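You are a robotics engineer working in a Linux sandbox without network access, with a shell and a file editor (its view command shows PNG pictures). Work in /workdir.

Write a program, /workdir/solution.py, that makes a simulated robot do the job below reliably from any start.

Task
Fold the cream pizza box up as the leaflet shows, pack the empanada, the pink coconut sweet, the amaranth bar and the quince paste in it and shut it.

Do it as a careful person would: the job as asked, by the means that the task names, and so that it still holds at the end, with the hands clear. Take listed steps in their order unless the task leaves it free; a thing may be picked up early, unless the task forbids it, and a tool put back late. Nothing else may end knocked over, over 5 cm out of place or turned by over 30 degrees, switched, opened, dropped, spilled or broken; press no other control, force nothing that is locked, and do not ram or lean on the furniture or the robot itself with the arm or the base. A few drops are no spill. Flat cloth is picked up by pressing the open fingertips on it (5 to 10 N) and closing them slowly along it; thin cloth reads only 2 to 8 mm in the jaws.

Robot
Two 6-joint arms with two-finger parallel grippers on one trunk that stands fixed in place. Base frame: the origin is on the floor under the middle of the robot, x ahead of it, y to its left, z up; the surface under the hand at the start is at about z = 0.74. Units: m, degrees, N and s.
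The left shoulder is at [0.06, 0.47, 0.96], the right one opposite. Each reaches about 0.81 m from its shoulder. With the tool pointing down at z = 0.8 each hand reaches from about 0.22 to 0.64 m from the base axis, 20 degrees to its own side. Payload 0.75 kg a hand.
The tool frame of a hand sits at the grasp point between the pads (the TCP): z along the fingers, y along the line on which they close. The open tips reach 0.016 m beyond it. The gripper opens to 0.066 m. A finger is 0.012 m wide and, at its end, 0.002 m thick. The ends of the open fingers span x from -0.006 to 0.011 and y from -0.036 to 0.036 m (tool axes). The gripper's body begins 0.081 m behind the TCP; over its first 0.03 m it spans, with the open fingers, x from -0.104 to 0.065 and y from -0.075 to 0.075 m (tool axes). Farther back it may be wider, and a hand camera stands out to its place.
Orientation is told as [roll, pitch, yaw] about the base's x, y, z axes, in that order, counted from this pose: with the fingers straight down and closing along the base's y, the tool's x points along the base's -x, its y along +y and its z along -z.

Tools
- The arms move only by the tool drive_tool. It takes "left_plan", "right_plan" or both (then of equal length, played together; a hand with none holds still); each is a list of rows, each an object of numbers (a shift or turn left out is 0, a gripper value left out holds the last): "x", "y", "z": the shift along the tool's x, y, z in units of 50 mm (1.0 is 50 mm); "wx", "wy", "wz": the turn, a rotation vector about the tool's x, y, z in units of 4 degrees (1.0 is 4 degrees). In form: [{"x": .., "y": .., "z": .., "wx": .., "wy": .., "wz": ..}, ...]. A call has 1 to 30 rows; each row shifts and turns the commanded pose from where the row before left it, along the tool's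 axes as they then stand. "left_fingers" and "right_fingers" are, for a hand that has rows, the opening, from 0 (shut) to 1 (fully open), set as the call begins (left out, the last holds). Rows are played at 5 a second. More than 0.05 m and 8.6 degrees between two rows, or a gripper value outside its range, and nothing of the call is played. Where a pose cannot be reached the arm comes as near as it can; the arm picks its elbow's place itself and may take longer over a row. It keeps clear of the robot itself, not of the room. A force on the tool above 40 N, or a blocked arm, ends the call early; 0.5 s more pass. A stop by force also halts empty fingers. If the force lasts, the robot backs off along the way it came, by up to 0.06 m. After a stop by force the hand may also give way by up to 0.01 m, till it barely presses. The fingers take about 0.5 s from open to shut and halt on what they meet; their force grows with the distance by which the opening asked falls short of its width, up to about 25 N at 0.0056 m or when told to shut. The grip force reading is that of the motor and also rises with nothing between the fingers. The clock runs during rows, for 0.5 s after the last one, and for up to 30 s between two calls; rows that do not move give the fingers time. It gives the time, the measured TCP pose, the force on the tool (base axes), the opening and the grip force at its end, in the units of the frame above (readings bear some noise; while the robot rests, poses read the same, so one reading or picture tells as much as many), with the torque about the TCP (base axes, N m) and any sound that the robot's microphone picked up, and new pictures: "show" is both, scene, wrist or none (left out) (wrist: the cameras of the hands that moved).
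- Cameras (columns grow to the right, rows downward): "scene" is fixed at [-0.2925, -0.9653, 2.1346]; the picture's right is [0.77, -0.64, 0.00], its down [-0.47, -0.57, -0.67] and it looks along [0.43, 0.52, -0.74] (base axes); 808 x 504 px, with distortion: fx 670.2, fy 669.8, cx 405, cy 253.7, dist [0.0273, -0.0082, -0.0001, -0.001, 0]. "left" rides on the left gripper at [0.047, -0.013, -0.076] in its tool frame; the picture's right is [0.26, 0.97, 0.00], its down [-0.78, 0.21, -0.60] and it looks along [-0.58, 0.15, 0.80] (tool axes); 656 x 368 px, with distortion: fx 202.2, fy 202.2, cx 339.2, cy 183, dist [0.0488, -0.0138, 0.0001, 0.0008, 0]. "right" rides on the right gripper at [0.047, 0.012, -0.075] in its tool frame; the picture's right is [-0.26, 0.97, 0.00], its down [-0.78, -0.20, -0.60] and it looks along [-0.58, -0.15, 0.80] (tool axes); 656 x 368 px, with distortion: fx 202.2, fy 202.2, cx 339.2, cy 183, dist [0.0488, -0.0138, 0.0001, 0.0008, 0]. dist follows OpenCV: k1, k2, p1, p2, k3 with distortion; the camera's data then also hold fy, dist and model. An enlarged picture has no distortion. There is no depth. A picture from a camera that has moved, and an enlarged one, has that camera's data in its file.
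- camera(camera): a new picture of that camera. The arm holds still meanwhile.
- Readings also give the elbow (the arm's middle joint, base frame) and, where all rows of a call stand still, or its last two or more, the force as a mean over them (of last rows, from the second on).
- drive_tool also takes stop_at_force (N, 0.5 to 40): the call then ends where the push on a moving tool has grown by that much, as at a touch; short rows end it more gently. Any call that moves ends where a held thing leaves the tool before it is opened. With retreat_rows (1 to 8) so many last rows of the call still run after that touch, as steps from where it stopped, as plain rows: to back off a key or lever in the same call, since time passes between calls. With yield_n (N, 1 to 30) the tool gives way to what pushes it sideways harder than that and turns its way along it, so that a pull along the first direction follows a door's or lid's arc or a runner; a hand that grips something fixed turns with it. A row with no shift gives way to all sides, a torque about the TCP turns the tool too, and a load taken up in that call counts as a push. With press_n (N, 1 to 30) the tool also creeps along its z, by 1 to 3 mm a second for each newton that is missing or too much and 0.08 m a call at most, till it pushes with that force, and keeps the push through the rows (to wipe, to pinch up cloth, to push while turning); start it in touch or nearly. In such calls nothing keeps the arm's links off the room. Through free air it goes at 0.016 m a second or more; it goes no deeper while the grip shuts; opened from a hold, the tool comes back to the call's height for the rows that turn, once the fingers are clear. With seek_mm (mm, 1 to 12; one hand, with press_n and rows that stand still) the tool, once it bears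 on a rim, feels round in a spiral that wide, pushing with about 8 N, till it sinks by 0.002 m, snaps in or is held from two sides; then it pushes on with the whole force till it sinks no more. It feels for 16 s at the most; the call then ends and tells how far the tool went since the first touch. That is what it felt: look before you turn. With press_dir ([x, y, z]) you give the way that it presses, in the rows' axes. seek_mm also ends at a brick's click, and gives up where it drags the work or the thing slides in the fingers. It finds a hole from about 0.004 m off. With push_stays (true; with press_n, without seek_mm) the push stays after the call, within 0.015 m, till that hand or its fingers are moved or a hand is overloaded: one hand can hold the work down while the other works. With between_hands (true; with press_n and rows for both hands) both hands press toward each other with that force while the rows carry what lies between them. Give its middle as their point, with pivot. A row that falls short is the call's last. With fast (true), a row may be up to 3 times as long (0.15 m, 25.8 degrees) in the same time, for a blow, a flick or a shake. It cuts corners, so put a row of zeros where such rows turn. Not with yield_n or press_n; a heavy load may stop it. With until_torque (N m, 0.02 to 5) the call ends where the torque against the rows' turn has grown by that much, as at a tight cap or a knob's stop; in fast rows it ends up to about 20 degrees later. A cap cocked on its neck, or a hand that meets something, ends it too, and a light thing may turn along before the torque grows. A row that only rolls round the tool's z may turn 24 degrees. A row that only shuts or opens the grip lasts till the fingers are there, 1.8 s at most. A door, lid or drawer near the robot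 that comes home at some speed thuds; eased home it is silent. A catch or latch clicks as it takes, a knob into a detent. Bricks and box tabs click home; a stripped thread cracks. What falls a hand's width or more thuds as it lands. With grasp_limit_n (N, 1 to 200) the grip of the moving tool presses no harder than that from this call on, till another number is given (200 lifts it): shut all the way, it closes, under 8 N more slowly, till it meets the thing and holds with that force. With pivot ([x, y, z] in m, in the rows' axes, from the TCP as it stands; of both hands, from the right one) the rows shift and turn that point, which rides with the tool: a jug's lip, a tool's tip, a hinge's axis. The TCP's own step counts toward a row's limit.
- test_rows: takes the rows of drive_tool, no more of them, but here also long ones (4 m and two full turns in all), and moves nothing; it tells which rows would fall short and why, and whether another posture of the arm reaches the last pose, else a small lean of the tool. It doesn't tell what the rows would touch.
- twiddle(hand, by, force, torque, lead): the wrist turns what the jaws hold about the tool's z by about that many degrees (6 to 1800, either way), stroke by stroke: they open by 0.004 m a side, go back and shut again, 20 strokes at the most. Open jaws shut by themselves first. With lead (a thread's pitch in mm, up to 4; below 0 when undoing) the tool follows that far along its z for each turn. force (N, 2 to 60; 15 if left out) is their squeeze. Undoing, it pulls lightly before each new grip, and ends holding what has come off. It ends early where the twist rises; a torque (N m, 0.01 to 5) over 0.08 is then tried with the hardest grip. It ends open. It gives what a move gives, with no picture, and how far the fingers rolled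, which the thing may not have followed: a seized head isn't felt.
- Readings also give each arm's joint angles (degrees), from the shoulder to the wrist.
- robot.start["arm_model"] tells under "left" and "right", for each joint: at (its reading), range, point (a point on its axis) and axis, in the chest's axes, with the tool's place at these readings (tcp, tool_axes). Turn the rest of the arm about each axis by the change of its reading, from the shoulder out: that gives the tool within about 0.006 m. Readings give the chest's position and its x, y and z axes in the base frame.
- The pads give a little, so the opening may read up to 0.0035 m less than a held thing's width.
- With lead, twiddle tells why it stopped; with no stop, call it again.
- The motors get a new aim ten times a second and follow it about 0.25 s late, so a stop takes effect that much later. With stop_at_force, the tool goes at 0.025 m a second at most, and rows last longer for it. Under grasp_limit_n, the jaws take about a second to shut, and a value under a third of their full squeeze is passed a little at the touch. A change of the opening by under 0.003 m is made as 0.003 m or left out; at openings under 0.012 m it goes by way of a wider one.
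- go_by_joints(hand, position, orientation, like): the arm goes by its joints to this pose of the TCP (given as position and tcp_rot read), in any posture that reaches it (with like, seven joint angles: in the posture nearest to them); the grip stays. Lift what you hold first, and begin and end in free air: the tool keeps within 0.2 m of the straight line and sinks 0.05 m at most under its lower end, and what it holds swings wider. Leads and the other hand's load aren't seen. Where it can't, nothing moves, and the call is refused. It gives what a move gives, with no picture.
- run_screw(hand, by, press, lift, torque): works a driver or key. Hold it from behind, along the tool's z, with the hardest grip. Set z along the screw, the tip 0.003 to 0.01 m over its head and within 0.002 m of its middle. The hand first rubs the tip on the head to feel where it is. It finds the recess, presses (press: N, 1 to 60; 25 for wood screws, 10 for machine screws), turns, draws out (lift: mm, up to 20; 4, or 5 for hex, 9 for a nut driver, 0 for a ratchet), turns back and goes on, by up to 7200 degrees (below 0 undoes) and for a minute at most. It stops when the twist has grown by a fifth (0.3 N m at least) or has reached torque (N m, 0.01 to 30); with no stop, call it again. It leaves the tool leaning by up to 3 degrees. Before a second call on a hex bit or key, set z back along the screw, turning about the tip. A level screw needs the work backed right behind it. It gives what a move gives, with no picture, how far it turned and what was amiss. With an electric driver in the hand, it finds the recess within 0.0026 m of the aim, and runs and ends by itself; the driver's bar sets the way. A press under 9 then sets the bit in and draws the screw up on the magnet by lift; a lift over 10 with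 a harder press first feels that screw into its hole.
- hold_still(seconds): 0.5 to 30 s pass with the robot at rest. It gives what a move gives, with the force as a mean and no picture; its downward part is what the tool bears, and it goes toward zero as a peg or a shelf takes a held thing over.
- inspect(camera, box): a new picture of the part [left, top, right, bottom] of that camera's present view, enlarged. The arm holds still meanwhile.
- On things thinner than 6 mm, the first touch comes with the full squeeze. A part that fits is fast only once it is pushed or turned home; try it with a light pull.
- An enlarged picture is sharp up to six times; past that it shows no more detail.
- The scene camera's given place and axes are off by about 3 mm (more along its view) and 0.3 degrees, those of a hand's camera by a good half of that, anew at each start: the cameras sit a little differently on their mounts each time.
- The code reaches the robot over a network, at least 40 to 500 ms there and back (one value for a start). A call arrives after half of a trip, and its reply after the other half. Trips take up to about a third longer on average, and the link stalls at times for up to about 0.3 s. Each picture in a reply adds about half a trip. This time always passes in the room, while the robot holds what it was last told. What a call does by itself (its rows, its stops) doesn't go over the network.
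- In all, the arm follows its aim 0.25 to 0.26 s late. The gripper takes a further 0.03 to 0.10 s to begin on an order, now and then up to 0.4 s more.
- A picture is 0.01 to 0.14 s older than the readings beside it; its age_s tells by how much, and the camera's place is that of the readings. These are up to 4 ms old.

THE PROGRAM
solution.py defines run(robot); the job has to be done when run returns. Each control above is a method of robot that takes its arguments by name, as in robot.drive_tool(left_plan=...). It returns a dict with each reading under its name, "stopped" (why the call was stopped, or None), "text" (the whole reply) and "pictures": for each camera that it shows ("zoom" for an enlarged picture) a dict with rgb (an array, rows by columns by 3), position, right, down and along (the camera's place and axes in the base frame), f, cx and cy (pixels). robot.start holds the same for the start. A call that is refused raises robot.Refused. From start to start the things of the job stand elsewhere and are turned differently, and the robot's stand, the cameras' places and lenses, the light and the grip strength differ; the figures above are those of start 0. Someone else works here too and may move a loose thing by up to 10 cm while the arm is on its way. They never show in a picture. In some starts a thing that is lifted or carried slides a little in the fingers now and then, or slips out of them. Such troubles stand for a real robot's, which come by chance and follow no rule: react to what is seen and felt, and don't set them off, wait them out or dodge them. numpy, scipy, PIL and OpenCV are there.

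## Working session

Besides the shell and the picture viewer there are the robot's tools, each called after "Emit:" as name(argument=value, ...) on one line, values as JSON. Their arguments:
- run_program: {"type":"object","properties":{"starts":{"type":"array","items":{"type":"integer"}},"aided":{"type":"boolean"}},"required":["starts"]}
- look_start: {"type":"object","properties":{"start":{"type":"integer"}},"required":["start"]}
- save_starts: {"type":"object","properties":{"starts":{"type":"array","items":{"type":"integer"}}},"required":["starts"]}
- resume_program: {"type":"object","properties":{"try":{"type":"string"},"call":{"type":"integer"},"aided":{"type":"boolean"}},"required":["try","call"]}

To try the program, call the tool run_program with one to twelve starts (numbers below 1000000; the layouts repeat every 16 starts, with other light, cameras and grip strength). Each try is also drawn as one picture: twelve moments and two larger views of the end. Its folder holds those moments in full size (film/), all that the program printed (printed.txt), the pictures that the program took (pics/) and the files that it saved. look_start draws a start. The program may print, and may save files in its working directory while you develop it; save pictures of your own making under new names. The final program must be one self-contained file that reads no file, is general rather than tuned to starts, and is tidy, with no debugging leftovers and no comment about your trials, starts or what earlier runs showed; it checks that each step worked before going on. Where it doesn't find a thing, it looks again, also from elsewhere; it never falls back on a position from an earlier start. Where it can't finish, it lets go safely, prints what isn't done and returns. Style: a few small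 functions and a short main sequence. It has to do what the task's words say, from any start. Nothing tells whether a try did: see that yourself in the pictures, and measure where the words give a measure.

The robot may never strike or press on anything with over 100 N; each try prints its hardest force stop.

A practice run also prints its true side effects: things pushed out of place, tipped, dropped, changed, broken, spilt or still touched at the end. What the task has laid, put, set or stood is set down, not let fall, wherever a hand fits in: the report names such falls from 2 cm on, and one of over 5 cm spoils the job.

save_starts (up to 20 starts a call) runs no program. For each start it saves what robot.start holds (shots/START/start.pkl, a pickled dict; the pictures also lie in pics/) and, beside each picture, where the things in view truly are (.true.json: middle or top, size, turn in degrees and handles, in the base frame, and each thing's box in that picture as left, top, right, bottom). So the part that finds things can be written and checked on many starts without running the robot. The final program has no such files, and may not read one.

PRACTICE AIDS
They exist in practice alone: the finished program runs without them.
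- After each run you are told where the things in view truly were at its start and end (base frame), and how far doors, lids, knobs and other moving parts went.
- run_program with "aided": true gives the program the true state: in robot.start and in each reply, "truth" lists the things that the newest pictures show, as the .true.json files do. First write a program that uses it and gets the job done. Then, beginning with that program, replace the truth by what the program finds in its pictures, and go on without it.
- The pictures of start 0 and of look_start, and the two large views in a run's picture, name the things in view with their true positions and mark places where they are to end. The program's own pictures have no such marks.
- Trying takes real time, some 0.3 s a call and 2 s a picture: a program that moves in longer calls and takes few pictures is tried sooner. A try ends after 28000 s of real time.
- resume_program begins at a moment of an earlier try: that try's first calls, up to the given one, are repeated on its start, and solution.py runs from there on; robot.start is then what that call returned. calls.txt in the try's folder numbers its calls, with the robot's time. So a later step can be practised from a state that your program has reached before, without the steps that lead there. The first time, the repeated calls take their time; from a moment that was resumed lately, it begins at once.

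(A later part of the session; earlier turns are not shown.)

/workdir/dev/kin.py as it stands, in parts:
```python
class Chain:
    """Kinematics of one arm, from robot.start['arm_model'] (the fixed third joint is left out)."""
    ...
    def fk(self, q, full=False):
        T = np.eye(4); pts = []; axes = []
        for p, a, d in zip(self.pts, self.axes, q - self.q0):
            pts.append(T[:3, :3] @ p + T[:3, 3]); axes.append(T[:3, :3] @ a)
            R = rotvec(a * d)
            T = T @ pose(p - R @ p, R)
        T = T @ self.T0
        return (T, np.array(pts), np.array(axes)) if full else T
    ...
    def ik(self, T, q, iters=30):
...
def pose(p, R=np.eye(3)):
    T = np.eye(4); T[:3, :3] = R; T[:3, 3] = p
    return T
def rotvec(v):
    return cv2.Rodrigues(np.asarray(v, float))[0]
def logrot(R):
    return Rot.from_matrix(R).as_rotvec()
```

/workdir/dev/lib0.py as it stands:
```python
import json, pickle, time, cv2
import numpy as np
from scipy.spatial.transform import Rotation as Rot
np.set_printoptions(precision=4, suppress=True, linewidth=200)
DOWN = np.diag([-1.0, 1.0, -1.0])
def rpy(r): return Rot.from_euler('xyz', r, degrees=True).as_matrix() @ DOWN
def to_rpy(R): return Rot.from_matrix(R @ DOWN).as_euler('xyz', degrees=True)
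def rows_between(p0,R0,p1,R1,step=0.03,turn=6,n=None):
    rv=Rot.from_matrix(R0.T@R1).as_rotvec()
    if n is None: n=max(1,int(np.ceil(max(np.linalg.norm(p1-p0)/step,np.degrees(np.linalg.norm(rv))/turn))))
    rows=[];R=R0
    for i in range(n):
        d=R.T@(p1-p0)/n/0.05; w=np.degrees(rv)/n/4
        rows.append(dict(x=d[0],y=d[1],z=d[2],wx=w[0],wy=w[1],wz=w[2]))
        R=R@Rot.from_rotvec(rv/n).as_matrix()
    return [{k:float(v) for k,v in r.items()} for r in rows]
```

View /workdir/tmp/a.png

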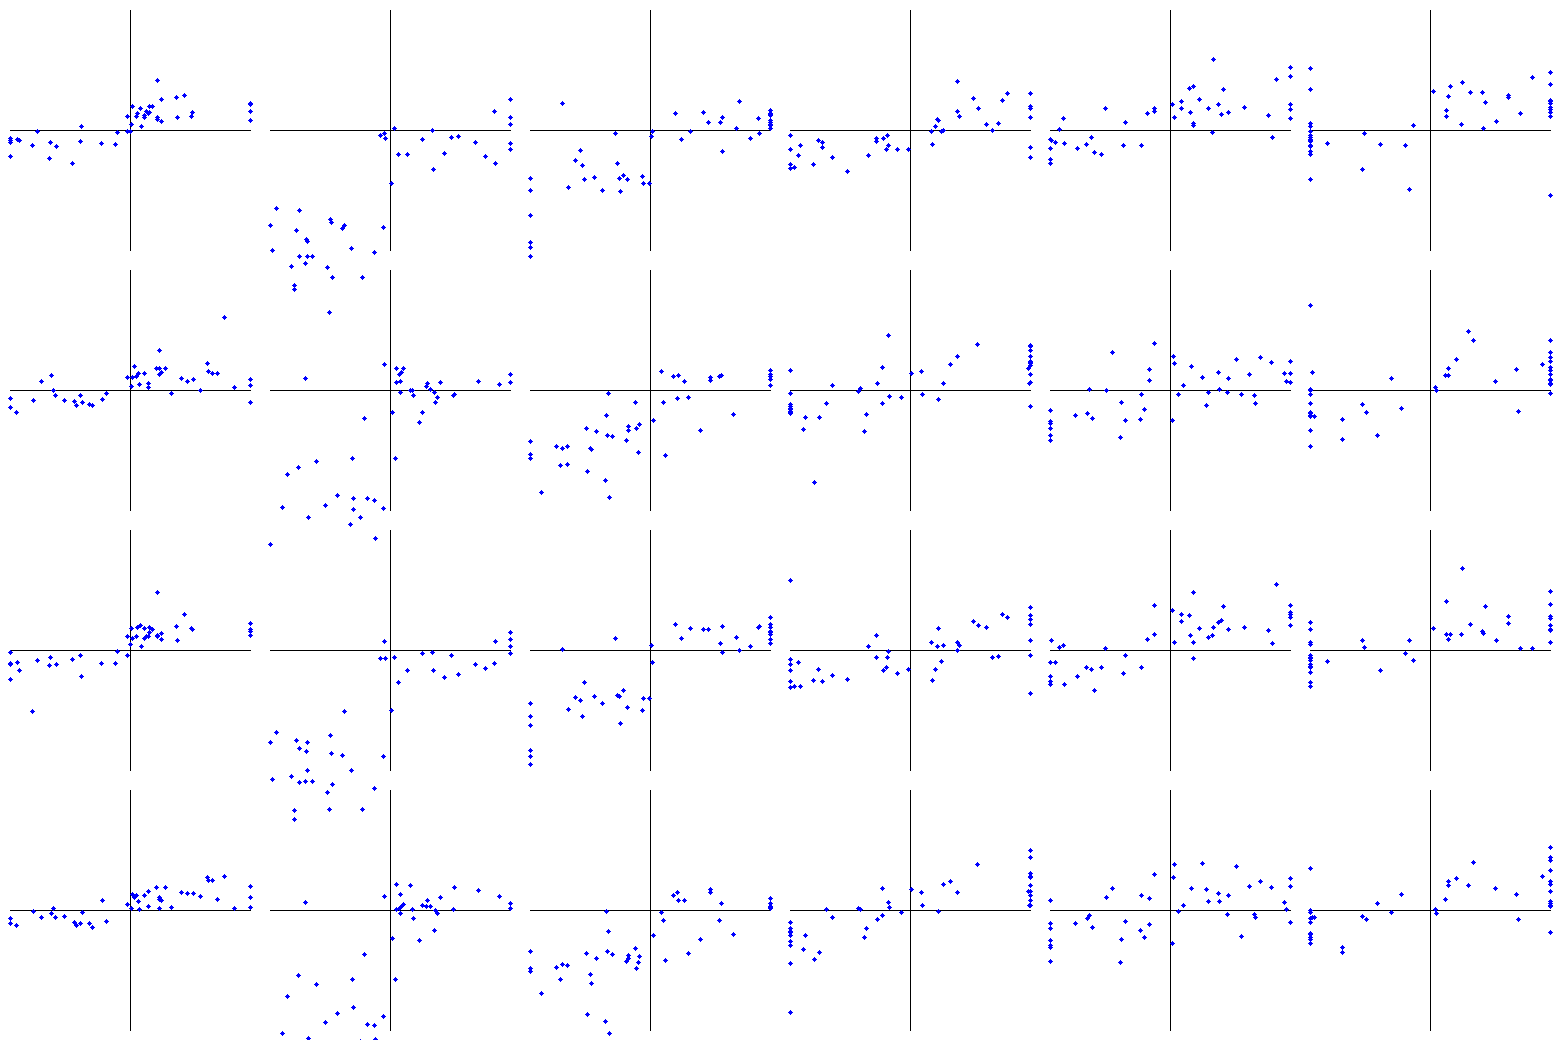

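```bash
cd /workdir; cat > dev/flatfit.py <<'EOF'
exec(open('/workdir/dev/lib0.py').read()); exec(open('/workdir/dev/kin.py').read())
from scipy.ndimage import map_coordinates, gaussian_filter
HALF=[(0,-190.8),(28,-190.8),(28,-193.8),(61,-193.8),(61,-190.8),(75.5,-190.8),(78.5,-142.4),(78.5,-135.6),(81.5,-135.6),(81.5,-86.5),(84.5,-83.2),(84.5,-141.8),(118.6,-141.8),(128.7,-122.8),(128.7,-83.2),(130.7,-83.2),(130.7,83.2),(128.7,83.2),(128.7,119),(118.6,138.4),(84.5,138.4),(84.5,83.2),(81.5,86.5),(81.5,135.6),(77.3,135.6),(77.3,141.5),(88,145),(98,153),(109,168),(118,186),(118,275),(77.3,291.5),(77.3,299),(73,299),(61.6,339),(0,339)]
OUT=np.array(HALF+[(-u,v) for u,v in HALF[::-1][1:-1]])/1000
def campose(c):
    return pose(c['position'],Rot.from_matrix(np.array([c['right'],c['down'],c['along']]).T).as_matrix())
def project(c,T,P):
    d=(P-T[:3,3])@T[:3,:3]; z=np.maximum(d[...,2],1e-3); x=d[...,0]/z;y=d[...,1]/z
    if 'dist' in c:
        k1,k2,p1,p2,k3=c['dist']; r=np.minimum(x*x+y*y,4.5); g=1+k1*r+k2*r*r
        x,y=x*g+2*p1*x*y+p2*(r+2*x*x), y*g+p1*(r+2*y*y)+2*p2*x*y
    return np.stack([c['f']*x+c['cx'],c.get('fy',c['f'])*y+c['cy']],-1)
def samples():
    P=[];N=[]
    for a,b in zip(OUT,np.roll(OUT,-1,0)):
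        L=np.linalg.norm(b-a)
        if L<0.009: continue
        m=(a+b)/2
        if 0.08<abs(m[0])<0.086 : continue
        n=int(L/0.003); t=(b-a)/L
        for s in np.linspace(0.002,L-0.002,n): P.append(a+t*s);N.append([t[1],-t[0]])
    return np.c_[P,np.full(len(P),0.0015)],np.c_[N,np.zeros(len(N))]
SP,SN=samples()
def twist(x): return pose(x[:3],rotvec(x[3:]))
def fit(c,T,B,ranges=(25,15,10,6,4,3,3,2)):
    im=c['rgb'].astype(np.float32); blue=gaussian_filter(im[...,2],0.6); red=im[...,0]
    P=SP@B[:3,:3].T+B[:3,3]; N=SN@B[:3,:3].T
    for rg in ranges:
        p=project(c,T,P); t=project(c,T,P+np.cross([0,0,1],N)*0.001)-p; n=np.c_[t[:,1],-t[:,0]]; n/=np.linalg.norm(n,axis=1)[:,None]+1e-9
        n*=np.sign(((project(c,T,P+N*0.001)-p)*n).sum(1))[:,None]
        s=np.arange(-rg-2,rg+2.01,0.5); S=p[:,None]+n[:,None]*s[None,:,None]
        v=map_coordinates(blue,[S[...,1],S[...,0]],order=1,cval=0); vr=map_coordinates(red,[S[...,1],S[...,0]],order=1,cval=0)
        g=v[:,3:-5]-v[:,5:-3]; g=g*(v[:,:-8]>110)*(vr[:,8:]>1.25*v[:,8:])*(vr[:,8:]>60)
        i=g.argmax(1); ar=np.arange(len(i)); i=np.clip(i,1,g.shape[1]-2); a,b,cc=g[ar,i-1],g[ar,i],g[ar,i+1]
        off=s[4:-4][i]+0.5*np.clip(0.5*(a-cc)/(a-2*b+cc-1e-6),-1,1); ok=(b>12)
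        tgt=((p*n).sum(1)+off)[ok]
        if ok.sum()<30: return T,0,9,None
        for it in range(4):
            f=lambda x:(project(c,T@twist(x),P[ok])*n[ok]).sum(1)
            r=tgt-f(np.zeros(6)); J=np.stack([(f(np.eye(6)[k]*1e-5)-f(np.zeros(6)))/1e-5 for k in range(6)],1)
            w=1/(1+(r/max(0.4,rg/6))**2)
            H=J.T@(J*w[:,None]); x=np.linalg.solve(H+np.diag([1e4]*3+[1e3]*3)*(rg>5),J.T@(w*r)); T=T@twist(x)
    return T,int((np.abs(r)<1).sum()),np.sqrt((w*r*r).sum()/w.sum()),H
def rectified(c,T,B,s=3):
    V,U=np.meshgrid(np.arange(-210*s,350*s)/s/1000,np.arange(-140*s,140*s)/s/1000)
    P=np.stack([U,V,np.full_like(U,0.0015)],-1)@B[:3,:3].T+B[:3,3]
    p=project(c,T,P).astype(np.float32)
    return cv2.remap(c['rgb'],p[...,0],p[...,1],cv2.INTER_CUBIC)
EOF
cat > tmp/an3.py <<'EOF'
exec(open('dev/flatfit.py').read())
np.set_printoptions(precision=1)
B=pose([0.428,0.063,0.7415],rotvec([0,0,np.radians(1)]))
res={};R=[]
for run in ['004_start1','004_start17']:
  log=pickle.load(open(f'runs/{run}/log.pkl','rb'))[2:]
  res[run]=[]
  for i,(cmd,r,r2,pic) in enumerate(log):
    h=('left','right')[(i//12)%2]
    T0=campose(pic); T,n,e,H=fit(pic,T0,B)
    Tt=pose(r[h+'_position'],rpy(r[h+'_tcp_rot'])); X=np.linalg.inv(Tt)@T0
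    Ttrue=T@np.linalg.inv(X)
    if run=='004_start1' and i<24: print(h,n,'%.2f'%e,'dp',(Ttrue[:3,3]-Tt[:3,3])*1000,'dr',np.degrees(logrot(T[:3,:3]@T0[:3,:3].T)),r[h+'_joint angles'])
    res[run].append((h,T0,T,n,e,H,r,cmd))
    if n>150: R.append(rectified(pic,T,B))
pickle.dump(res,open('tmp/fits.pkl','wb'))
R=np.array(R); out=np.zeros(R.shape[1:],np.uint8)
for y in range(R.shape[1]):
    a=R[:,y].astype(float); m=a[...,0]>70; a[~m]=np.nan
    a=a/np.nanmedian(R[:,300:500:10,500:1400:10,0].reshape(len(R),-1).max(1,keepdims=True),axis=1)[:,None,None]*230
    out[y]=np.nan_to_num(np.nanmedian(a,0)).clip(0,255)
out=out[:,:,::-1].copy(); cv2.imwrite('tmp/flat.png',out)
cv2.polylines(out,[np.round((OUT[:,::-1]*1000+[210,140])*3*16).astype(np.int32)],True,(255,0,0),1,cv2.LINE_AA,4)
cv2.imwrite('tmp/a.png',out)
EOF
python3 tmp/an3.py 2>&1 | grep -v -i warn
```

```text
left 240 0.18 dp [ 3.4  1.2 -1.1] dr [ 1.9 -0.9 -1.3] [47.8, 57.5, 0.0, 44.1, 1.0, 92.5, 121.6]
left 247 0.23 dp [ 4.  -3.8  1.6] dr [ 2.3 -1.4 -1.6] [59.8, 36.3, 0.0, 81.4, -32.1, 61.9, 105.8]
left 183 0.17 dp [ 2.2 -3.9  0.2] dr [ 2.4 -1.  -1.8] [46.3, 16.3, 0.0, 106.7, -21.7, 33.4, 101.4]
left 161 0.17 dp [ 3.8  6.  -0.8] dr [ 1.1 -0.5 -3.5] [46.0, 15.4, 0.0, 116.5, 9.8, 21.8, 18.5]
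left 151 0.24 dp [ 2.7 -4.3  0.5] dr [ 2.3 -1.1 -1.3] [52.7, 40.3, 0.0, 56.2, -17.0, 80.0, -7.8]
left 196 0.23 dp [ 0.5 -5.4 -3.3] dr [ 2.1 -2.1 -1.5] [55.9, 36.1, 0.0, 72.7, 5.0, 69.8, 0.0]
left 189 0.22 dp [-0.8  0.2 -2.4] dr [ 2.  -0.8 -2.4] [32.9, 14.7, 0.0, 109.9, 14.0, 50.4, 112.9]
left 194 0.23 dp [-1.7 -2.1 -3.6] dr [ 1.9 -1.1 -1.5] [31.9, 36.7, 0.0, 70.8, 34.6, 74.6, -46.8]
left 191 0.20 dp [-4.7 -1.9 -4.3] dr [ 1.5 -0.9 -2.3] [14.1, 38.9, 0.0, 88.0, 50.0, 68.1, 45.2]
left 255 0.22 dp [ 3.4 -2.8 -2.6] dr [ 2.4 -1.2 -1.1] [47.2, 37.1, 0.0, 59.1, -0.7, 93.7, 67.9]
left 190 0.26 dp [ 1.1 -2.3 -2.3] dr [ 2.1 -0.6 -1.5] [35.4, 51.1, 0.0, 50.9, 10.3, 88.5, -15.1]
left 148 0.22 dp [-3.1 -0.2 -5.1] dr [ 1.7 -1.6 -2.3] [39.5, 29.6, 0.0, 95.9, 42.3, 40.9, 92.8]
right 117 0.16 dp [ 16.8 -12.2  20.9] dr [ 4.   1.9 -2.2] [36.0, 21.7, 0.0, 125.7, 144.3, 18.3, -83.5]
right 395 0.20 dp [  4.1 -10.7  -0.7] dr [ 0.8  3.8 -1.9] [48.7, 7.6, 0.0, 111.9, 0.0, 38.9, -40.0]
right 156 0.22 dp [11.2 -8.5  3.7] dr [ 3.6  3.2 -0.8] [29.9, 17.6, 0.0, 106.5, 49.9, 27.4, 54.3]
right 113 0.32 dp [14.9 -6.6  6.5] dr [-0.   6.7 -2.8] [45.5, 30.0, 0.0, 92.2, 13.6, 41.2, 110.5]
right 206 0.15 dp [ 11.3 -13.5   0.1] dr [-0.2  3.6 -2.8] [53.3, 31.7, 0.0, 94.9, -9.1, 18.1, 47.2]
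right 203 0.21 dp [ 7.3 -9.   9.3] dr [2.6 3.4 0.5] [34.9, 42.8, 0.0, 55.8, 35.6, 78.4, 95.0]
right 229 0.23 dp [ 8.4 -7.   6. ] dr [ 0.9  4.2 -2.2] [49.1, 17.7, 0.0, 115.6, 29.5, 23.3, 23.2]
right 251 0.24 dp [14.  -2.4 13. ] dr [ 3.5  2.5 -1.7] [25.2, 26.1, 0.0, 110.7, 59.8, 50.9, -14.4]
right 219 0.15 dp [11.1 -6.  12. ] dr [ 2.9  3.2 -0.5] [35.5, 42.1, 0.0, 76.7, 52.9, 53.4, 8.2]
right 167 0.18 dp [  4.9 -11.    0.1] dr [ 0.4  4.1 -1. ] [53.0, 44.1, 0.0, 50.5, -10.5, 75.4, 69.3]
right 290 0.17 dp [  5.  -11.3  11.7] dr [2.1 3.2 1.3] [39.9, 60.5, 0.0, 29.3, 38.9, 83.8, -23.5]
right 215 0.19 dp [ 4.2 -6.6  1.5] dr [ 1.4  3.3 -1.1] [42.9, 29.4, 0.0, 83.4, 13.3, 37.6, -13.8]
```

View /workdir/tmp/a.png

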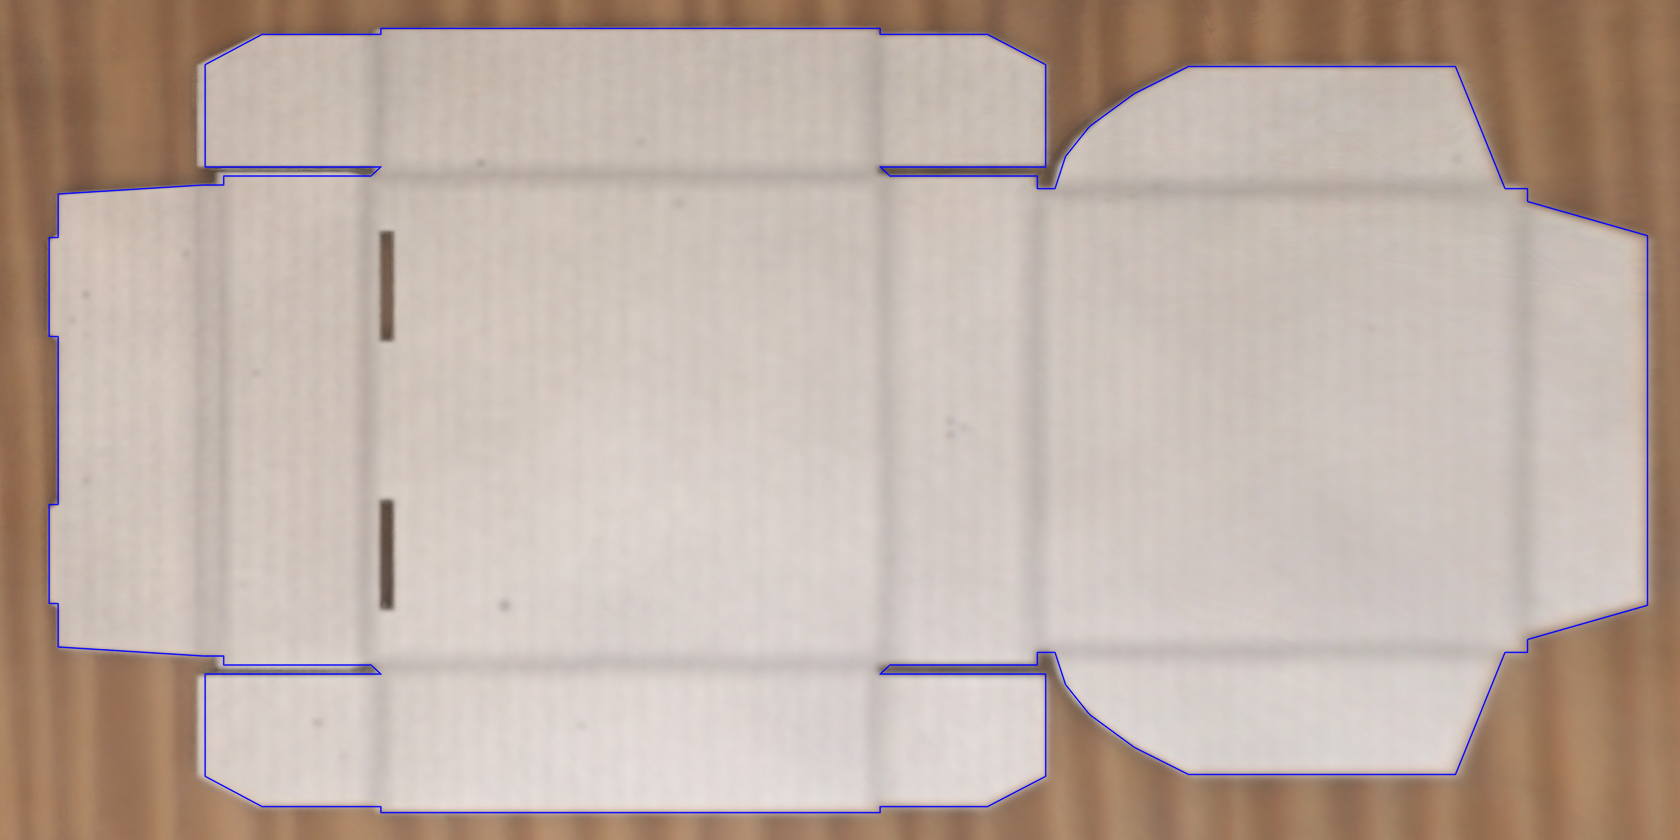

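```bash
cd /workdir; cat > tmp/an4.py <<'EOF'
exec(open('dev/flatfit.py').read())
np.set_printoptions(precision=2)
B=pose([0.428,0.063,0.7415],rotvec([0,0,np.radians(1)]))
im=cv2.imread('tmp/flat.png')[...,0].astype(np.float32)
# per-edge offset in mean picture
for a,b in zip(OUT,np.roll(OUT,-1,0)):
    L=np.linalg.norm(b-a)
    if L<0.009: continue
    t=(b-a)/L;n=np.array([t[1],-t[0]]);o=[]
    for lo,hi in ((0.15,0.45),(0.55,0.85)):
        s=np.arange(-3,3.01,0.1)/1000
        P=a+t*(L*np.linspace(lo,hi,20))[:,None,None]+n*s[None,:,None]
        v=map_coordinates(im,[(P[...,0]*1000+140)*3,(P[...,1]*1000+210)*3],order=1).mean(0)
        g=np.maximum(-np.gradient(v),0)**2; o.append((g*s).sum()/g.sum()*1000)
    if a[0]+b[0]>=0: print(a*1000,b*1000,np.array(o))
EOF
python3 tmp/an4.py
cat > tmp/an5.py <<'EOF'
exec(open('dev/flatfit.py').read())
np.set_printoptions(precision=2)
from scipy.optimize import least_squares
st=pickle.load(open('shots/1/start.pkl','rb'))
res=pickle.load(open('tmp/fits.pkl','rb'))
def grav(ch,q):
    T,pts,axes=ch.fk(q,True)
    ms=[(0.8,(pts[1]+pts[2])/2,1),(0.4,(pts[2]+pts[3])/2,2),(0.4,(pts[3]+pts[4])/2,3),(0.2,(pts[4]+pts[5])/2,4),(0.7,(T@[-0.015,0,-0.11,1])[:3],5)]
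    return np.array([sum(m*np.cross(c-pts[j],[0,0,-9.81])@axes[j] for m,c,l in ms if l>=j) for j in range(6)])
for run in res:
  for h in ('left','right'):
    ch=Chain(st['arm_model'][h],np.array([0,0,0.96]))
    D=[];qp=None
    for hh,T0,T,n,e,H,r,cmd in res[run]:
        Tt=pose(r[h+'_position'],rpy(r[h+'_tcp_rot'])); q=ch.ik(Tt,np.radians(r[h+'_joint angles'])[ch.use])
        sg=np.sign(q-qp) if qp is not None else np.zeros(6); qp=q
        if hh==h and n>130 and e<0.3: D.append((q,T0,T,H,grav(ch,q),sg,Tt))
    X=np.linalg.inv(D[0][6])@D[0][1]
    for mode in ['off','off+g','off+g+sg','off+g+sg+dir']:
        def resid(x,raw=False):
            out=[]
            for q,T0,T,H,g,sg,Tt in D:
                dq=x[:6]+x[6:12]*g*('+g' in mode)+x[12:18]*np.tanh(g/0.05)*('+sg' in mode)+x[18:24]*sg*('dir' in mode)
                M=twist(x[24:30]*[1e-3,1e-3,1e-3,.01745,.01745,.01745])@ch.fk(q+np.radians(dq))@np.linalg.inv(ch.fk(q))@T0@twist(x[30:36]*[1e-3,1e-3,1e-3,.01745,.01745,.01745])
                E=np.linalg.inv(T)@M; e=np.r_[E[:3,3],logrot(E[:3,:3])]
                if raw:
                    P=np.linalg.inv(X)[:,3]; out.append(np.r_[(M@P-T@P)[:3]*1000,np.degrees(e[3:])])
                else: out.append(np.linalg.solve(np.linalg.cholesky(np.linalg.inv(H)*4+np.diag([2e-4]*3+[1e-3]*3)**2),e))
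            return np.array(out) if raw else np.r_[np.concatenate(out),x[:24]/3,x[24:30]/[1,1,.3,.05,.05,.3],x[30:36]/[2,2,2,.2,.2,.2]]
        s=least_squares(resid,np.zeros(36),loss='soft_l1'); x=s.x
        print(run,h,mode,len(D),'cost %.0f'%s.cost,'mad',np.median(np.abs(resid(x,True)),0))
        if mode in('off+g','off+g+sg+dir'): print('    off',x[:6],'g',x[6:12],'\n    sg',x[12:18],'dir',x[18:24],'\n    base',x[24:30],'cam',x[30:])
EOF
python3 tmp/an5.py
```

```text
[   0.  -190.8] [  28.  -190.8] [0.02 0.05]
[  28.  -193.8] [  61.  -193.8] [0.02 0.01]
[  61.  -190.8] [  75.5 -190.8] [0.04 0.01]
[  75.5 -190.8] [  78.5 -142.4] [0.3  0.25]
[  81.5 -135.6] [ 81.5 -86.5] [1.21 1.13]
[ 84.5 -83.2] [  84.5 -141.8] [-0.42 -0.46]
[  84.5 -141.8] [ 118.6 -141.8] [2.45 2.44]
[ 118.6 -141.8] [ 128.7 -122.8] [0.89 0.63]
[ 128.7 -122.8] [128.7 -83.2] [-0.02 -0.16]
[130.7 -83.2] [130.7  83.2] [-0.05 -0.03]
[128.7  83.2] [128.7 119. ] [-0.03  0.1 ]
[128.7 119. ] [118.6 138.4] [0.04 0.13]
[118.6 138.4] [ 84.5 138.4] [0.23 0.26]
[ 84.5 138.4] [84.5 83.2] [-0.25 -0.21]
[81.5 86.5] [ 81.5 135.6] [-0.05 -0.03]
[ 77.3 141.5] [ 88. 145.] [1.17 1.09]
[ 88. 145.] [ 98. 153.] [0.7  0.49]
[ 98. 153.] [109. 168.] [0.35 0.01]
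[109. 168.] [118. 186.] [-0.05  0.08]
[118. 186.] [118. 275.] [0.11 0.13]
[118. 275.] [ 77.3 291.5] [0.29 0.08]
[ 73. 299.] [ 61.6 339. ] [-0.72 -0.71]
[ 61.6 339. ] [  0. 339.] [0.23 0.3 ]
004_start1 left off 24 cost 38 mad [0.67 0.54 0.49 0.12 0.24 0.07]
004_start1 left off+g 24 cost 37 mad [0.75 0.58 0.46 0.11 0.25 0.06]
    off [ 0.01  0.39  0.03 -2.04  0.14 -0.91] g [-0.   -0.02  0.04 -0.11 -0.01 -0.15] 
    sg [-0. -0. -0. -0.  0. -0.] dir [-0. -0.  0. -0.  0.  0.] 
    base [ 0.02 -2.42 -0.05  0.23 -0.18 -0.11] cam [-2.17  0.74  0.69 -0.05  0.17  0.15]
004_start1 left off+g+sg 24 cost 36 mad [0.76 0.56 0.46 0.11 0.24 0.06]
004_start1 left off+g+sg+dir 24 cost 35 mad [0.75 0.59 0.45 0.11 0.23 0.06]
    off [-0.01  0.16  0.1  -2.04  0.13 -0.9 ] g [ 0.   -0.01  0.01 -0.03  0.15  0.49] 
    sg [-0.    0.16  0.1  -0.   -0.02 -0.05] dir [ 0.   -0.02 -0.02  0.02  0.   -0.  ] 
    base [ 0.06 -2.43 -0.04  0.22 -0.19 -0.14] cam [-2.18  0.75  0.73 -0.04  0.17  0.15]
004_start1 right off 20 cost 45 mad [0.47 0.36 0.63 0.15 0.13 0.1 ]
004_start1 right off+g 20 cost 41 mad [0.37 0.5  0.65 0.17 0.11 0.1 ]
    off [-2.12 -0.45  0.11  3.6   2.57 -0.48] g [-0.    0.03 -0.03 -0.13 -0.22  0.28] 
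    sg [-0.  0. -0. -0. -0.  0.] dir [ 0.  0.  0. -0.  0.  0.] 
    base [ 0.69 -5.58  0.04  0.16  0.06  1.33] cam [ 1.37  0.96 -1.45 -0.08  0.04  0.01]
004_start1 right off+g+sg 20 cost 39 mad [0.31 0.52 0.66 0.15 0.14 0.11]
004_start1 right off+g+sg+dir 20 cost 38 mad [0.34 0.48 0.66 0.16 0.13 0.11]
    off [-2.14 -0.18  0.07  3.61  2.55 -0.46] g [ 0.    0.02 -0.05  0.14 -0.36 -0.06] 
    sg [ 0.   -0.18  0.07 -0.1   0.05 -0.03] dir [ 0.01  0.   -0.01  0.02 -0.    0.01] 
    base [ 0.69 -5.73  0.04  0.17  0.05  1.37] cam [ 1.4   0.93 -1.66 -0.1   0.04  0.01]
004_start17 left off 24 cost 40 mad [0.58 0.7  0.47 0.12 0.24 0.09]
004_start17 left off+g 24 cost 38 mad [0.56 0.65 0.38 0.13 0.23 0.08]
    off [ 0.02  0.31 -0.06 -2.02  0.14 -0.89] g [ 0.   -0.02  0.08 -0.03 -0.04  0.47] 
    sg [ 0. -0.  0.  0.  0.  0.] dir [-0.  0. -0. -0. -0.  0.] 
    base [-0.02 -2.76 -0.04  0.26 -0.12 -0.08] cam [-0.2  -0.32 -0.98 -0.1  -0.09 -0.05]
004_start17 left off+g+sg 24 cost 38 mad [0.58 0.69 0.4  0.13 0.24 0.08]
004_start17 left off+g+sg+dir 24 cost 35 mad [0.52 0.75 0.36 0.14 0.24 0.08]
    off [ 0.02  0.13  0.09 -2.01  0.11 -0.88] g [ 0.   -0.02  0.02  0.2   0.16  0.48] 
    sg [-0.    0.13  0.09 -0.03 -0.02  0.  ] dir [-0.01 -0.02 -0.04  0.03  0.01  0.  ] 
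    base [ 0.   -2.19 -0.03  0.29 -0.13 -0.1 ] cam [-0.22 -0.31 -0.82 -0.08 -0.09 -0.05]
004_start17 right off 20 cost 44 mad [0.34 0.37 0.5  0.1  0.12 0.08]
004_start17 right off+g 20 cost 38 mad [0.27 0.62 0.48 0.13 0.14 0.06]
    off [-2.1  -0.53  0.21  3.61  2.6  -0.26] g [-0.    0.03 -0.05 -0.18 -0.26 -0.04] 
    sg [-0. -0. -0.  0.  0. -0.] dir [ 0. -0.  0.  0.  0. -0.] 
    base [ 0.69 -4.68  0.05  0.2   0.11  1.33] cam [ 0.8  -0.25 -2.97  0.01  0.07  0.04]
004_start17 right off+g+sg 20 cost 37 mad [0.26 0.6  0.49 0.14 0.14 0.07]
004_start17 right off+g+sg+dir 20 cost 37 mad [0.28 0.61 0.46 0.13 0.14 0.06]
    off [-2.14 -0.21  0.11  3.6   2.58 -0.25] g [-0.    0.02 -0.05 -0.06 -0.41  0.22] 
    sg [-0.   -0.21  0.11 -0.05  0.05 -0.05] dir [ 0.    0.01 -0.01  0.   -0.    0.01] 
    base [ 0.69 -4.67  0.04  0.2   0.09  1.37] cam [ 0.84 -0.25 -3.08  0.01  0.07  0.04]
```

```bash
cd /workdir; cat dev/lib0.py dev/kin.py > solution.py; cat >> solution.py <<'EOF'
def strip(r): return {k:({c:{a:b for a,b in p.items() if a!='rgb'} for c,p in v.items()} if k=='pictures' else v) for k,v in r.items() if k!='text'}
def run(robot):
    log=[];log2=[]
    st=robot.start
    rng=np.random.default_rng(1)
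    H=('left','right')
    ch={h:Chain(st['arm_model'][h],np.array([0,0,0.96])) for h in H}
    q={h:ch[h].q0 for h in H}
    cmd={}
    for h,p in (('left',[0.33,0.25,0.95]),('right',[0.33,-0.25,0.95])):
        r=robot.go_by_joints(hand=h,position=p,orientation=[0,0,0]); cmd[h]=pose(p,rpy([0,0,0]))
    def go(new,nmin,still):
        n=max(nmin,*[len(rows_between(cmd[h][:3,3],cmd[h][:3,:3],new[h][:3,3],new[h][:3,:3],turn=7)) for h in H])
        plans={h+'_plan':rows_between(cmd[h][:3,3],cmd[h][:3,:3],new[h][:3,3],new[h][:3,:3],n=n)+[{}]*still for h in H}
        r=robot.drive_tool(**plans); cmd.update(new)
        if r['stopped']: print(i,r['stopped'])
        return strip(r)
    for i in range(32):
        act=H[(i//16)%2]
        new={}
        for h in H:
            s=1 if h=='left' else -1
            while True:
                if h==act: p=[rng.uniform(0.3,0.48),s*rng.uniform(-0.02,0.2)+0.03,rng.uniform(0.83,0.95)]
                else: p=[rng.uniform(0.25,0.45),s*rng.uniform(0.38,0.45),rng.uniform(0.87,1.0)]
                R=rotvec(np.radians([-s*rng.uniform(-10,45),rng.uniform(-35,20),0]))@rpy([0,0,rng.uniform(-90,90) if h==act else 0])
                T=pose(p,R); qq=ch[h].ik(T,q[h])
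                if np.abs(ch[h].fk(qq)-T).max()<1e-4 and qq[2]>0.5 and qq[4]>0.35 and abs(qq[5])<2.8 and (T@[-0.104,0,-0.1,1])[0]<0.58: break
            new[h]=T;q[h]=qq
        r=go(new,1,0)
        d={h:np.radians(1.6)*rng.choice([-1,1],6) for h in H}
        for k,sgn in enumerate((1,-1,1)):
            r=go({h:ch[h].fk(q[h]+sgn*d[h]) for h in H},4,0)
            rs=[r]
            if k: rs.append(go(dict(cmd),2,0))
            log2.append((dict(cmd),{h:sgn*d[h] for h in H},k,rs))
        r2=robot.camera(camera=act)
        log.append((dict(cmd),rs[-1],act,r2['pictures'][act]))
    pickle.dump(log,open('log.pkl','wb'));pickle.dump(log2,open('log2.pkl','wb'))
EOF
```

```text
(no output)
```

Emit:
run_program(starts=[4])

```text
start 4: the program ran to its end; ended at 333 s after 226 calls; force stops 0; side effects: none; picture: runs/005_start4/film.png
truly, at the start (base frame, m): cream pizza box middle [0.463, 0.035, 0.741], turned 4.0 degrees; empanada middle [0.485, -0.31, 0.759], turned -37.0 degrees; cream pizza box inside top [0.463, 0.037, 0.743], turned 4.0 degrees; pink coconut sweet middle [0.439, -0.384, 0.759], turned -127.0 degrees; amaranth bar middle [0.357, -0.323, 0.758], turned -41.0 degrees; quince paste middle [0.401, -0.251, 0.758], turned -33.0 degrees; sweets board middle [0.42, -0.317, 0.744], turned -127.0 degrees; cream pizza box left side middle [0.357, 0.027, 0.741], turned to 0.0 degrees (shut 90.0, open 0.0); cream pizza box left front ear middle [0.365, -0.085, 0.741], turned to -0.0 degrees (shut 90.0, open 0.0); cream pizza box left back ear middle [0.349, 0.138, 0.741], turned to 0.0 degrees (shut 90.0, open 0.0); cream pizza box inner wall middle [0.475, -0.131, 0.741], turned to 0.0 degrees (shut 90.0, open 0.0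); cream pizza box front wall middle [0.471, -0.076, 0.741], turned to -0.0 degrees (shut 90.0, open 0.0); cream pizza box back wall middle [0.455, 0.146, 0.741], turned to -0.0 degrees (shut 90.0, open 0.0); cream pizza box wall top middle [0.473, -0.104, 0.741], turned to -0.0 degrees (shut 90.0, open 0.0); cream pizza box left lid wing middle [0.351, 0.248, 0.741], turned to 0.0 degrees (shut 90.0, open 0.0); cream pizza box right side middle [0.569, 0.043, 0.741], turned to 0.0 degrees (shut 90.0, open 0.0)
truly, at the end (base frame, m): cream pizza box middle [0.463, 0.035, 0.741], turned 4.0 degrees; empanada middle [0.485, -0.31, 0.759], turned -37.0 degrees; cream pizza box inside top [0.463, 0.037, 0.743], turned 4.0 degrees; pink coconut sweet middle [0.439, -0.384, 0.759], turned -127.0 degrees; amaranth bar middle [0.357, -0.323, 0.758], turned -41.0 degrees; quince paste middle [0.401, -0.251, 0.758], turned -33.0 degrees; cream pizza box front wall middle [0.471, -0.076, 0.741], turned to -0.0 degrees (shut 90.0, open 0.0); cream pizza box left front ear middle [0.365, -0.085, 0.741], turned to -0.0 degrees (shut 90.0, open 0.0); cream pizza box left side middle [0.357, 0.027, 0.741], turned to 0.0 degrees (shut 90.0, open 0.0); cream pizza box wall top middle [0.473, -0.104, 0.741], turned to -0.0 degrees (shut 90.0, open 0.0); cream pizza box inner wall middle [0.475, -0.131, 0.741], turned to 0.0 degrees (shut 90.0, open 0.0); cream pizza box right front ear middle [0.577, -0.07, 0.741], turned to -0.0 degrees (shut 90.0, open 0.0); cream pizza box right side middle [0.569, 0.043, 0.741], turned to 0.0 degrees (shut 90.0, open 0.0); cream pizza box left back ear middle [0.349, 0.138, 0.741], turned to 0.0 degrees (shut 90.0, open 0.0); cream pizza box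 back wall middle [0.455, 0.146, 0.741], turned to -0.0 degrees (shut 90.0, open 0.0); cream pizza box lid flap middle [0.44, 0.353, 0.741], turned to 0.0 degrees (shut 90.0, open 0.0)
truly, parts that move: cream pizza box left side turns from 90 (shut) to 0 (open) degrees: 0 at the start, 0 to 0 on the way, 0 at the end; cream pizza box left front ear turns from 90 (shut) to 0 (open) degrees: -0 at the start, -0 to -0 on the way, -0 at the end; cream pizza box left back ear turns from 90 (shut) to 0 (open) degrees: 0 at the start, 0 to 0 on the way, 0 at the end; cream pizza box inner wall turns from 90 (shut) to 0 (open) degrees: 0 at the start, 0 to 0 on the way, 0 at the end; cream pizza box front wall turns from 90 (shut) to 0 (open) degrees: -0 at the start, -0 to -0 on the way, -0 at the end; cream pizza box back wall turns from 90 (shut) to 0 (open) degrees: -0 at the start, -0 to -0 on the way, -0 at the end; cream pizza box wall top turns from 90 (shut) to 0 (open) degrees: -0 at the start, -0 to -0 on the way, -0 at the end; cream pizza box left lid wing turns from 90 (shut) to 0 (open) degrees: 0 at the start, 0 to 0 on the way, 0 at the end
```

```bash
cd /workdir; cat > tmp/an2.py <<'EOF'
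exec(open('dev/lib0.py').read()); exec(open('dev/kin.py').read())
exec(open('tmp/an5.py').read().split('def grav')[1].split('for run')[0].join(['def grav','']))
st=pickle.load(open('shots/1/start.pkl','rb'))
np.set_printoptions(precision=3)
img=np.full((2*400,6*260,3),255,np.uint8)
row=0
log=pickle.load(open(f'runs/005_start4/log2.pkl','rb'))
for h in ('left','right'):
    ch=Chain(st['arm_model'][h],np.array([0,0,0.96]))
    E=[];E2=[];G=[];D=[];K=[]
    for cmd,d,k,rs in log:
        if k==0: continue
        qs=[ch.ik(pose(r[h+'_position'],rpy(r[h+'_tcp_rot'])),np.radians(r[h+'_joint angles'])[ch.use]) for r in rs]
        qc=ch.ik(cmd[h],qs[0]); E.append(qc-qs[0]);E2.append(qc-qs[1]);G.append(grav(ch,qs[0]));D.append(np.sign(d[h]))
    E,E2,G,D=np.degrees(E),np.degrees(E2),np.array(G),np.array(D)
    print(h,'settle',((E-E2)*D).mean(0),(E-E2).std(0))
    for j in range(6):
        A=np.c_[D[:,j],D[:,j]*np.abs(G[:,j]),np.ones(len(D)),G[:,j]]
        for e in (E,E2):
            c=np.linalg.lstsq(A,e[:,j],rcond=1e-6)[0]; print(j,'band,band*g,off,g',c,'res %.2f'%np.std(e[:,j]-A@c),end=' | ')
        print()
        ox,oy=j*260+130,row*400+200
        cv2.line(img,(ox-120,oy),(ox+120,oy),(0,0,0));cv2.line(img,(ox,oy-190),(ox,oy+190),(0,0,0))
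        for g,d,e in zip(G[:,j]/max(1e-3,np.abs(G[:,j]).max()),D[:,j],E[:,j]): cv2.circle(img,(int(ox+g*120),int(oy-e*75)),2,(255,0,0) if d>0 else (0,0,255),-1)
    row+=1
cv2.imwrite('tmp/a.png',img)
EOF
python3 tmp/an2.py
```

```text
left settle [0.041 0.058 0.096 0.052 0.071 0.029] [0.076 0.085 0.12  0.105 0.124 0.124]
0 band,band*g,off,g [ 0.161  0.    -0.088  0.   ] res 0.21 | 0 band,band*g,off,g [ 0.12   0.    -0.099  0.   ] res 0.21 | 
1 band,band*g,off,g [ 0.504  0.096  0.081 -0.198] res 0.16 | 1 band,band*g,off,g [ 0.418  0.102  0.035 -0.192] res 0.16 | 
2 band,band*g,off,g [ 0.238  0.065 -0.398  0.047] res 0.22 | 2 band,band*g,off,g [ 0.351  0.007 -0.54   0.092] res 0.23 | 
3 band,band*g,off,g [ 0.162  0.099 -0.051 -0.862] res 0.26 | 3 band,band*g,off,g [ 0.103  0.13  -0.067 -0.863] res 0.26 | 
4 band,band*g,off,g [ 0.392 -0.704 -0.135 -0.284] res 0.21 | 4 band,band*g,off,g [ 0.325 -0.739 -0.136 -0.378] res 0.23 | 
5 band,band*g,off,g [ 0.157 -0.673  0.01  -3.209] res 0.38 | 5 band,band*g,off,g [ 0.103  0.173  0.004 -2.878] res 0.38 | 
right settle [0.039 0.055 0.101 0.08  0.07  0.039] [0.059 0.085 0.147 0.135 0.135 0.102]
0 band,band*g,off,g [0.135 0.    0.06  0.   ] res 0.14 | 0 band,band*g,off,g [0.096 0.    0.054 0.   ] res 0.14 | 
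1 band,band*g,off,g [ 0.337  0.098  0.117 -0.214] res 0.16 | 1 band,band*g,off,g [ 0.255  0.102  0.051 -0.205] res 0.15 | 
2 band,band*g,off,g [ 0.712 -0.069 -0.47   0.082] res 0.26 | 2 band,band*g,off,g [ 0.911 -0.15  -0.388  0.061] res 0.28 | 
3 band,band*g,off,g [ 0.142  0.149  0.126 -0.192] res 0.23 | 3 band,band*g,off,g [ 0.057  0.174  0.122 -0.2  ] res 0.21 | 
4 band,band*g,off,g [ 0.293 -0.109 -0.001  0.342] res 0.21 | 4 band,band*g,off,g [ 0.224 -0.118  0.007  0.302] res 0.22 | 
5 band,band*g,off,g [ 0.174  0.27  -0.03   0.659] res 0.24 | 5 band,band*g,off,g [ 0.142  0.073 -0.03  -0.135] res 0.21 | 
```

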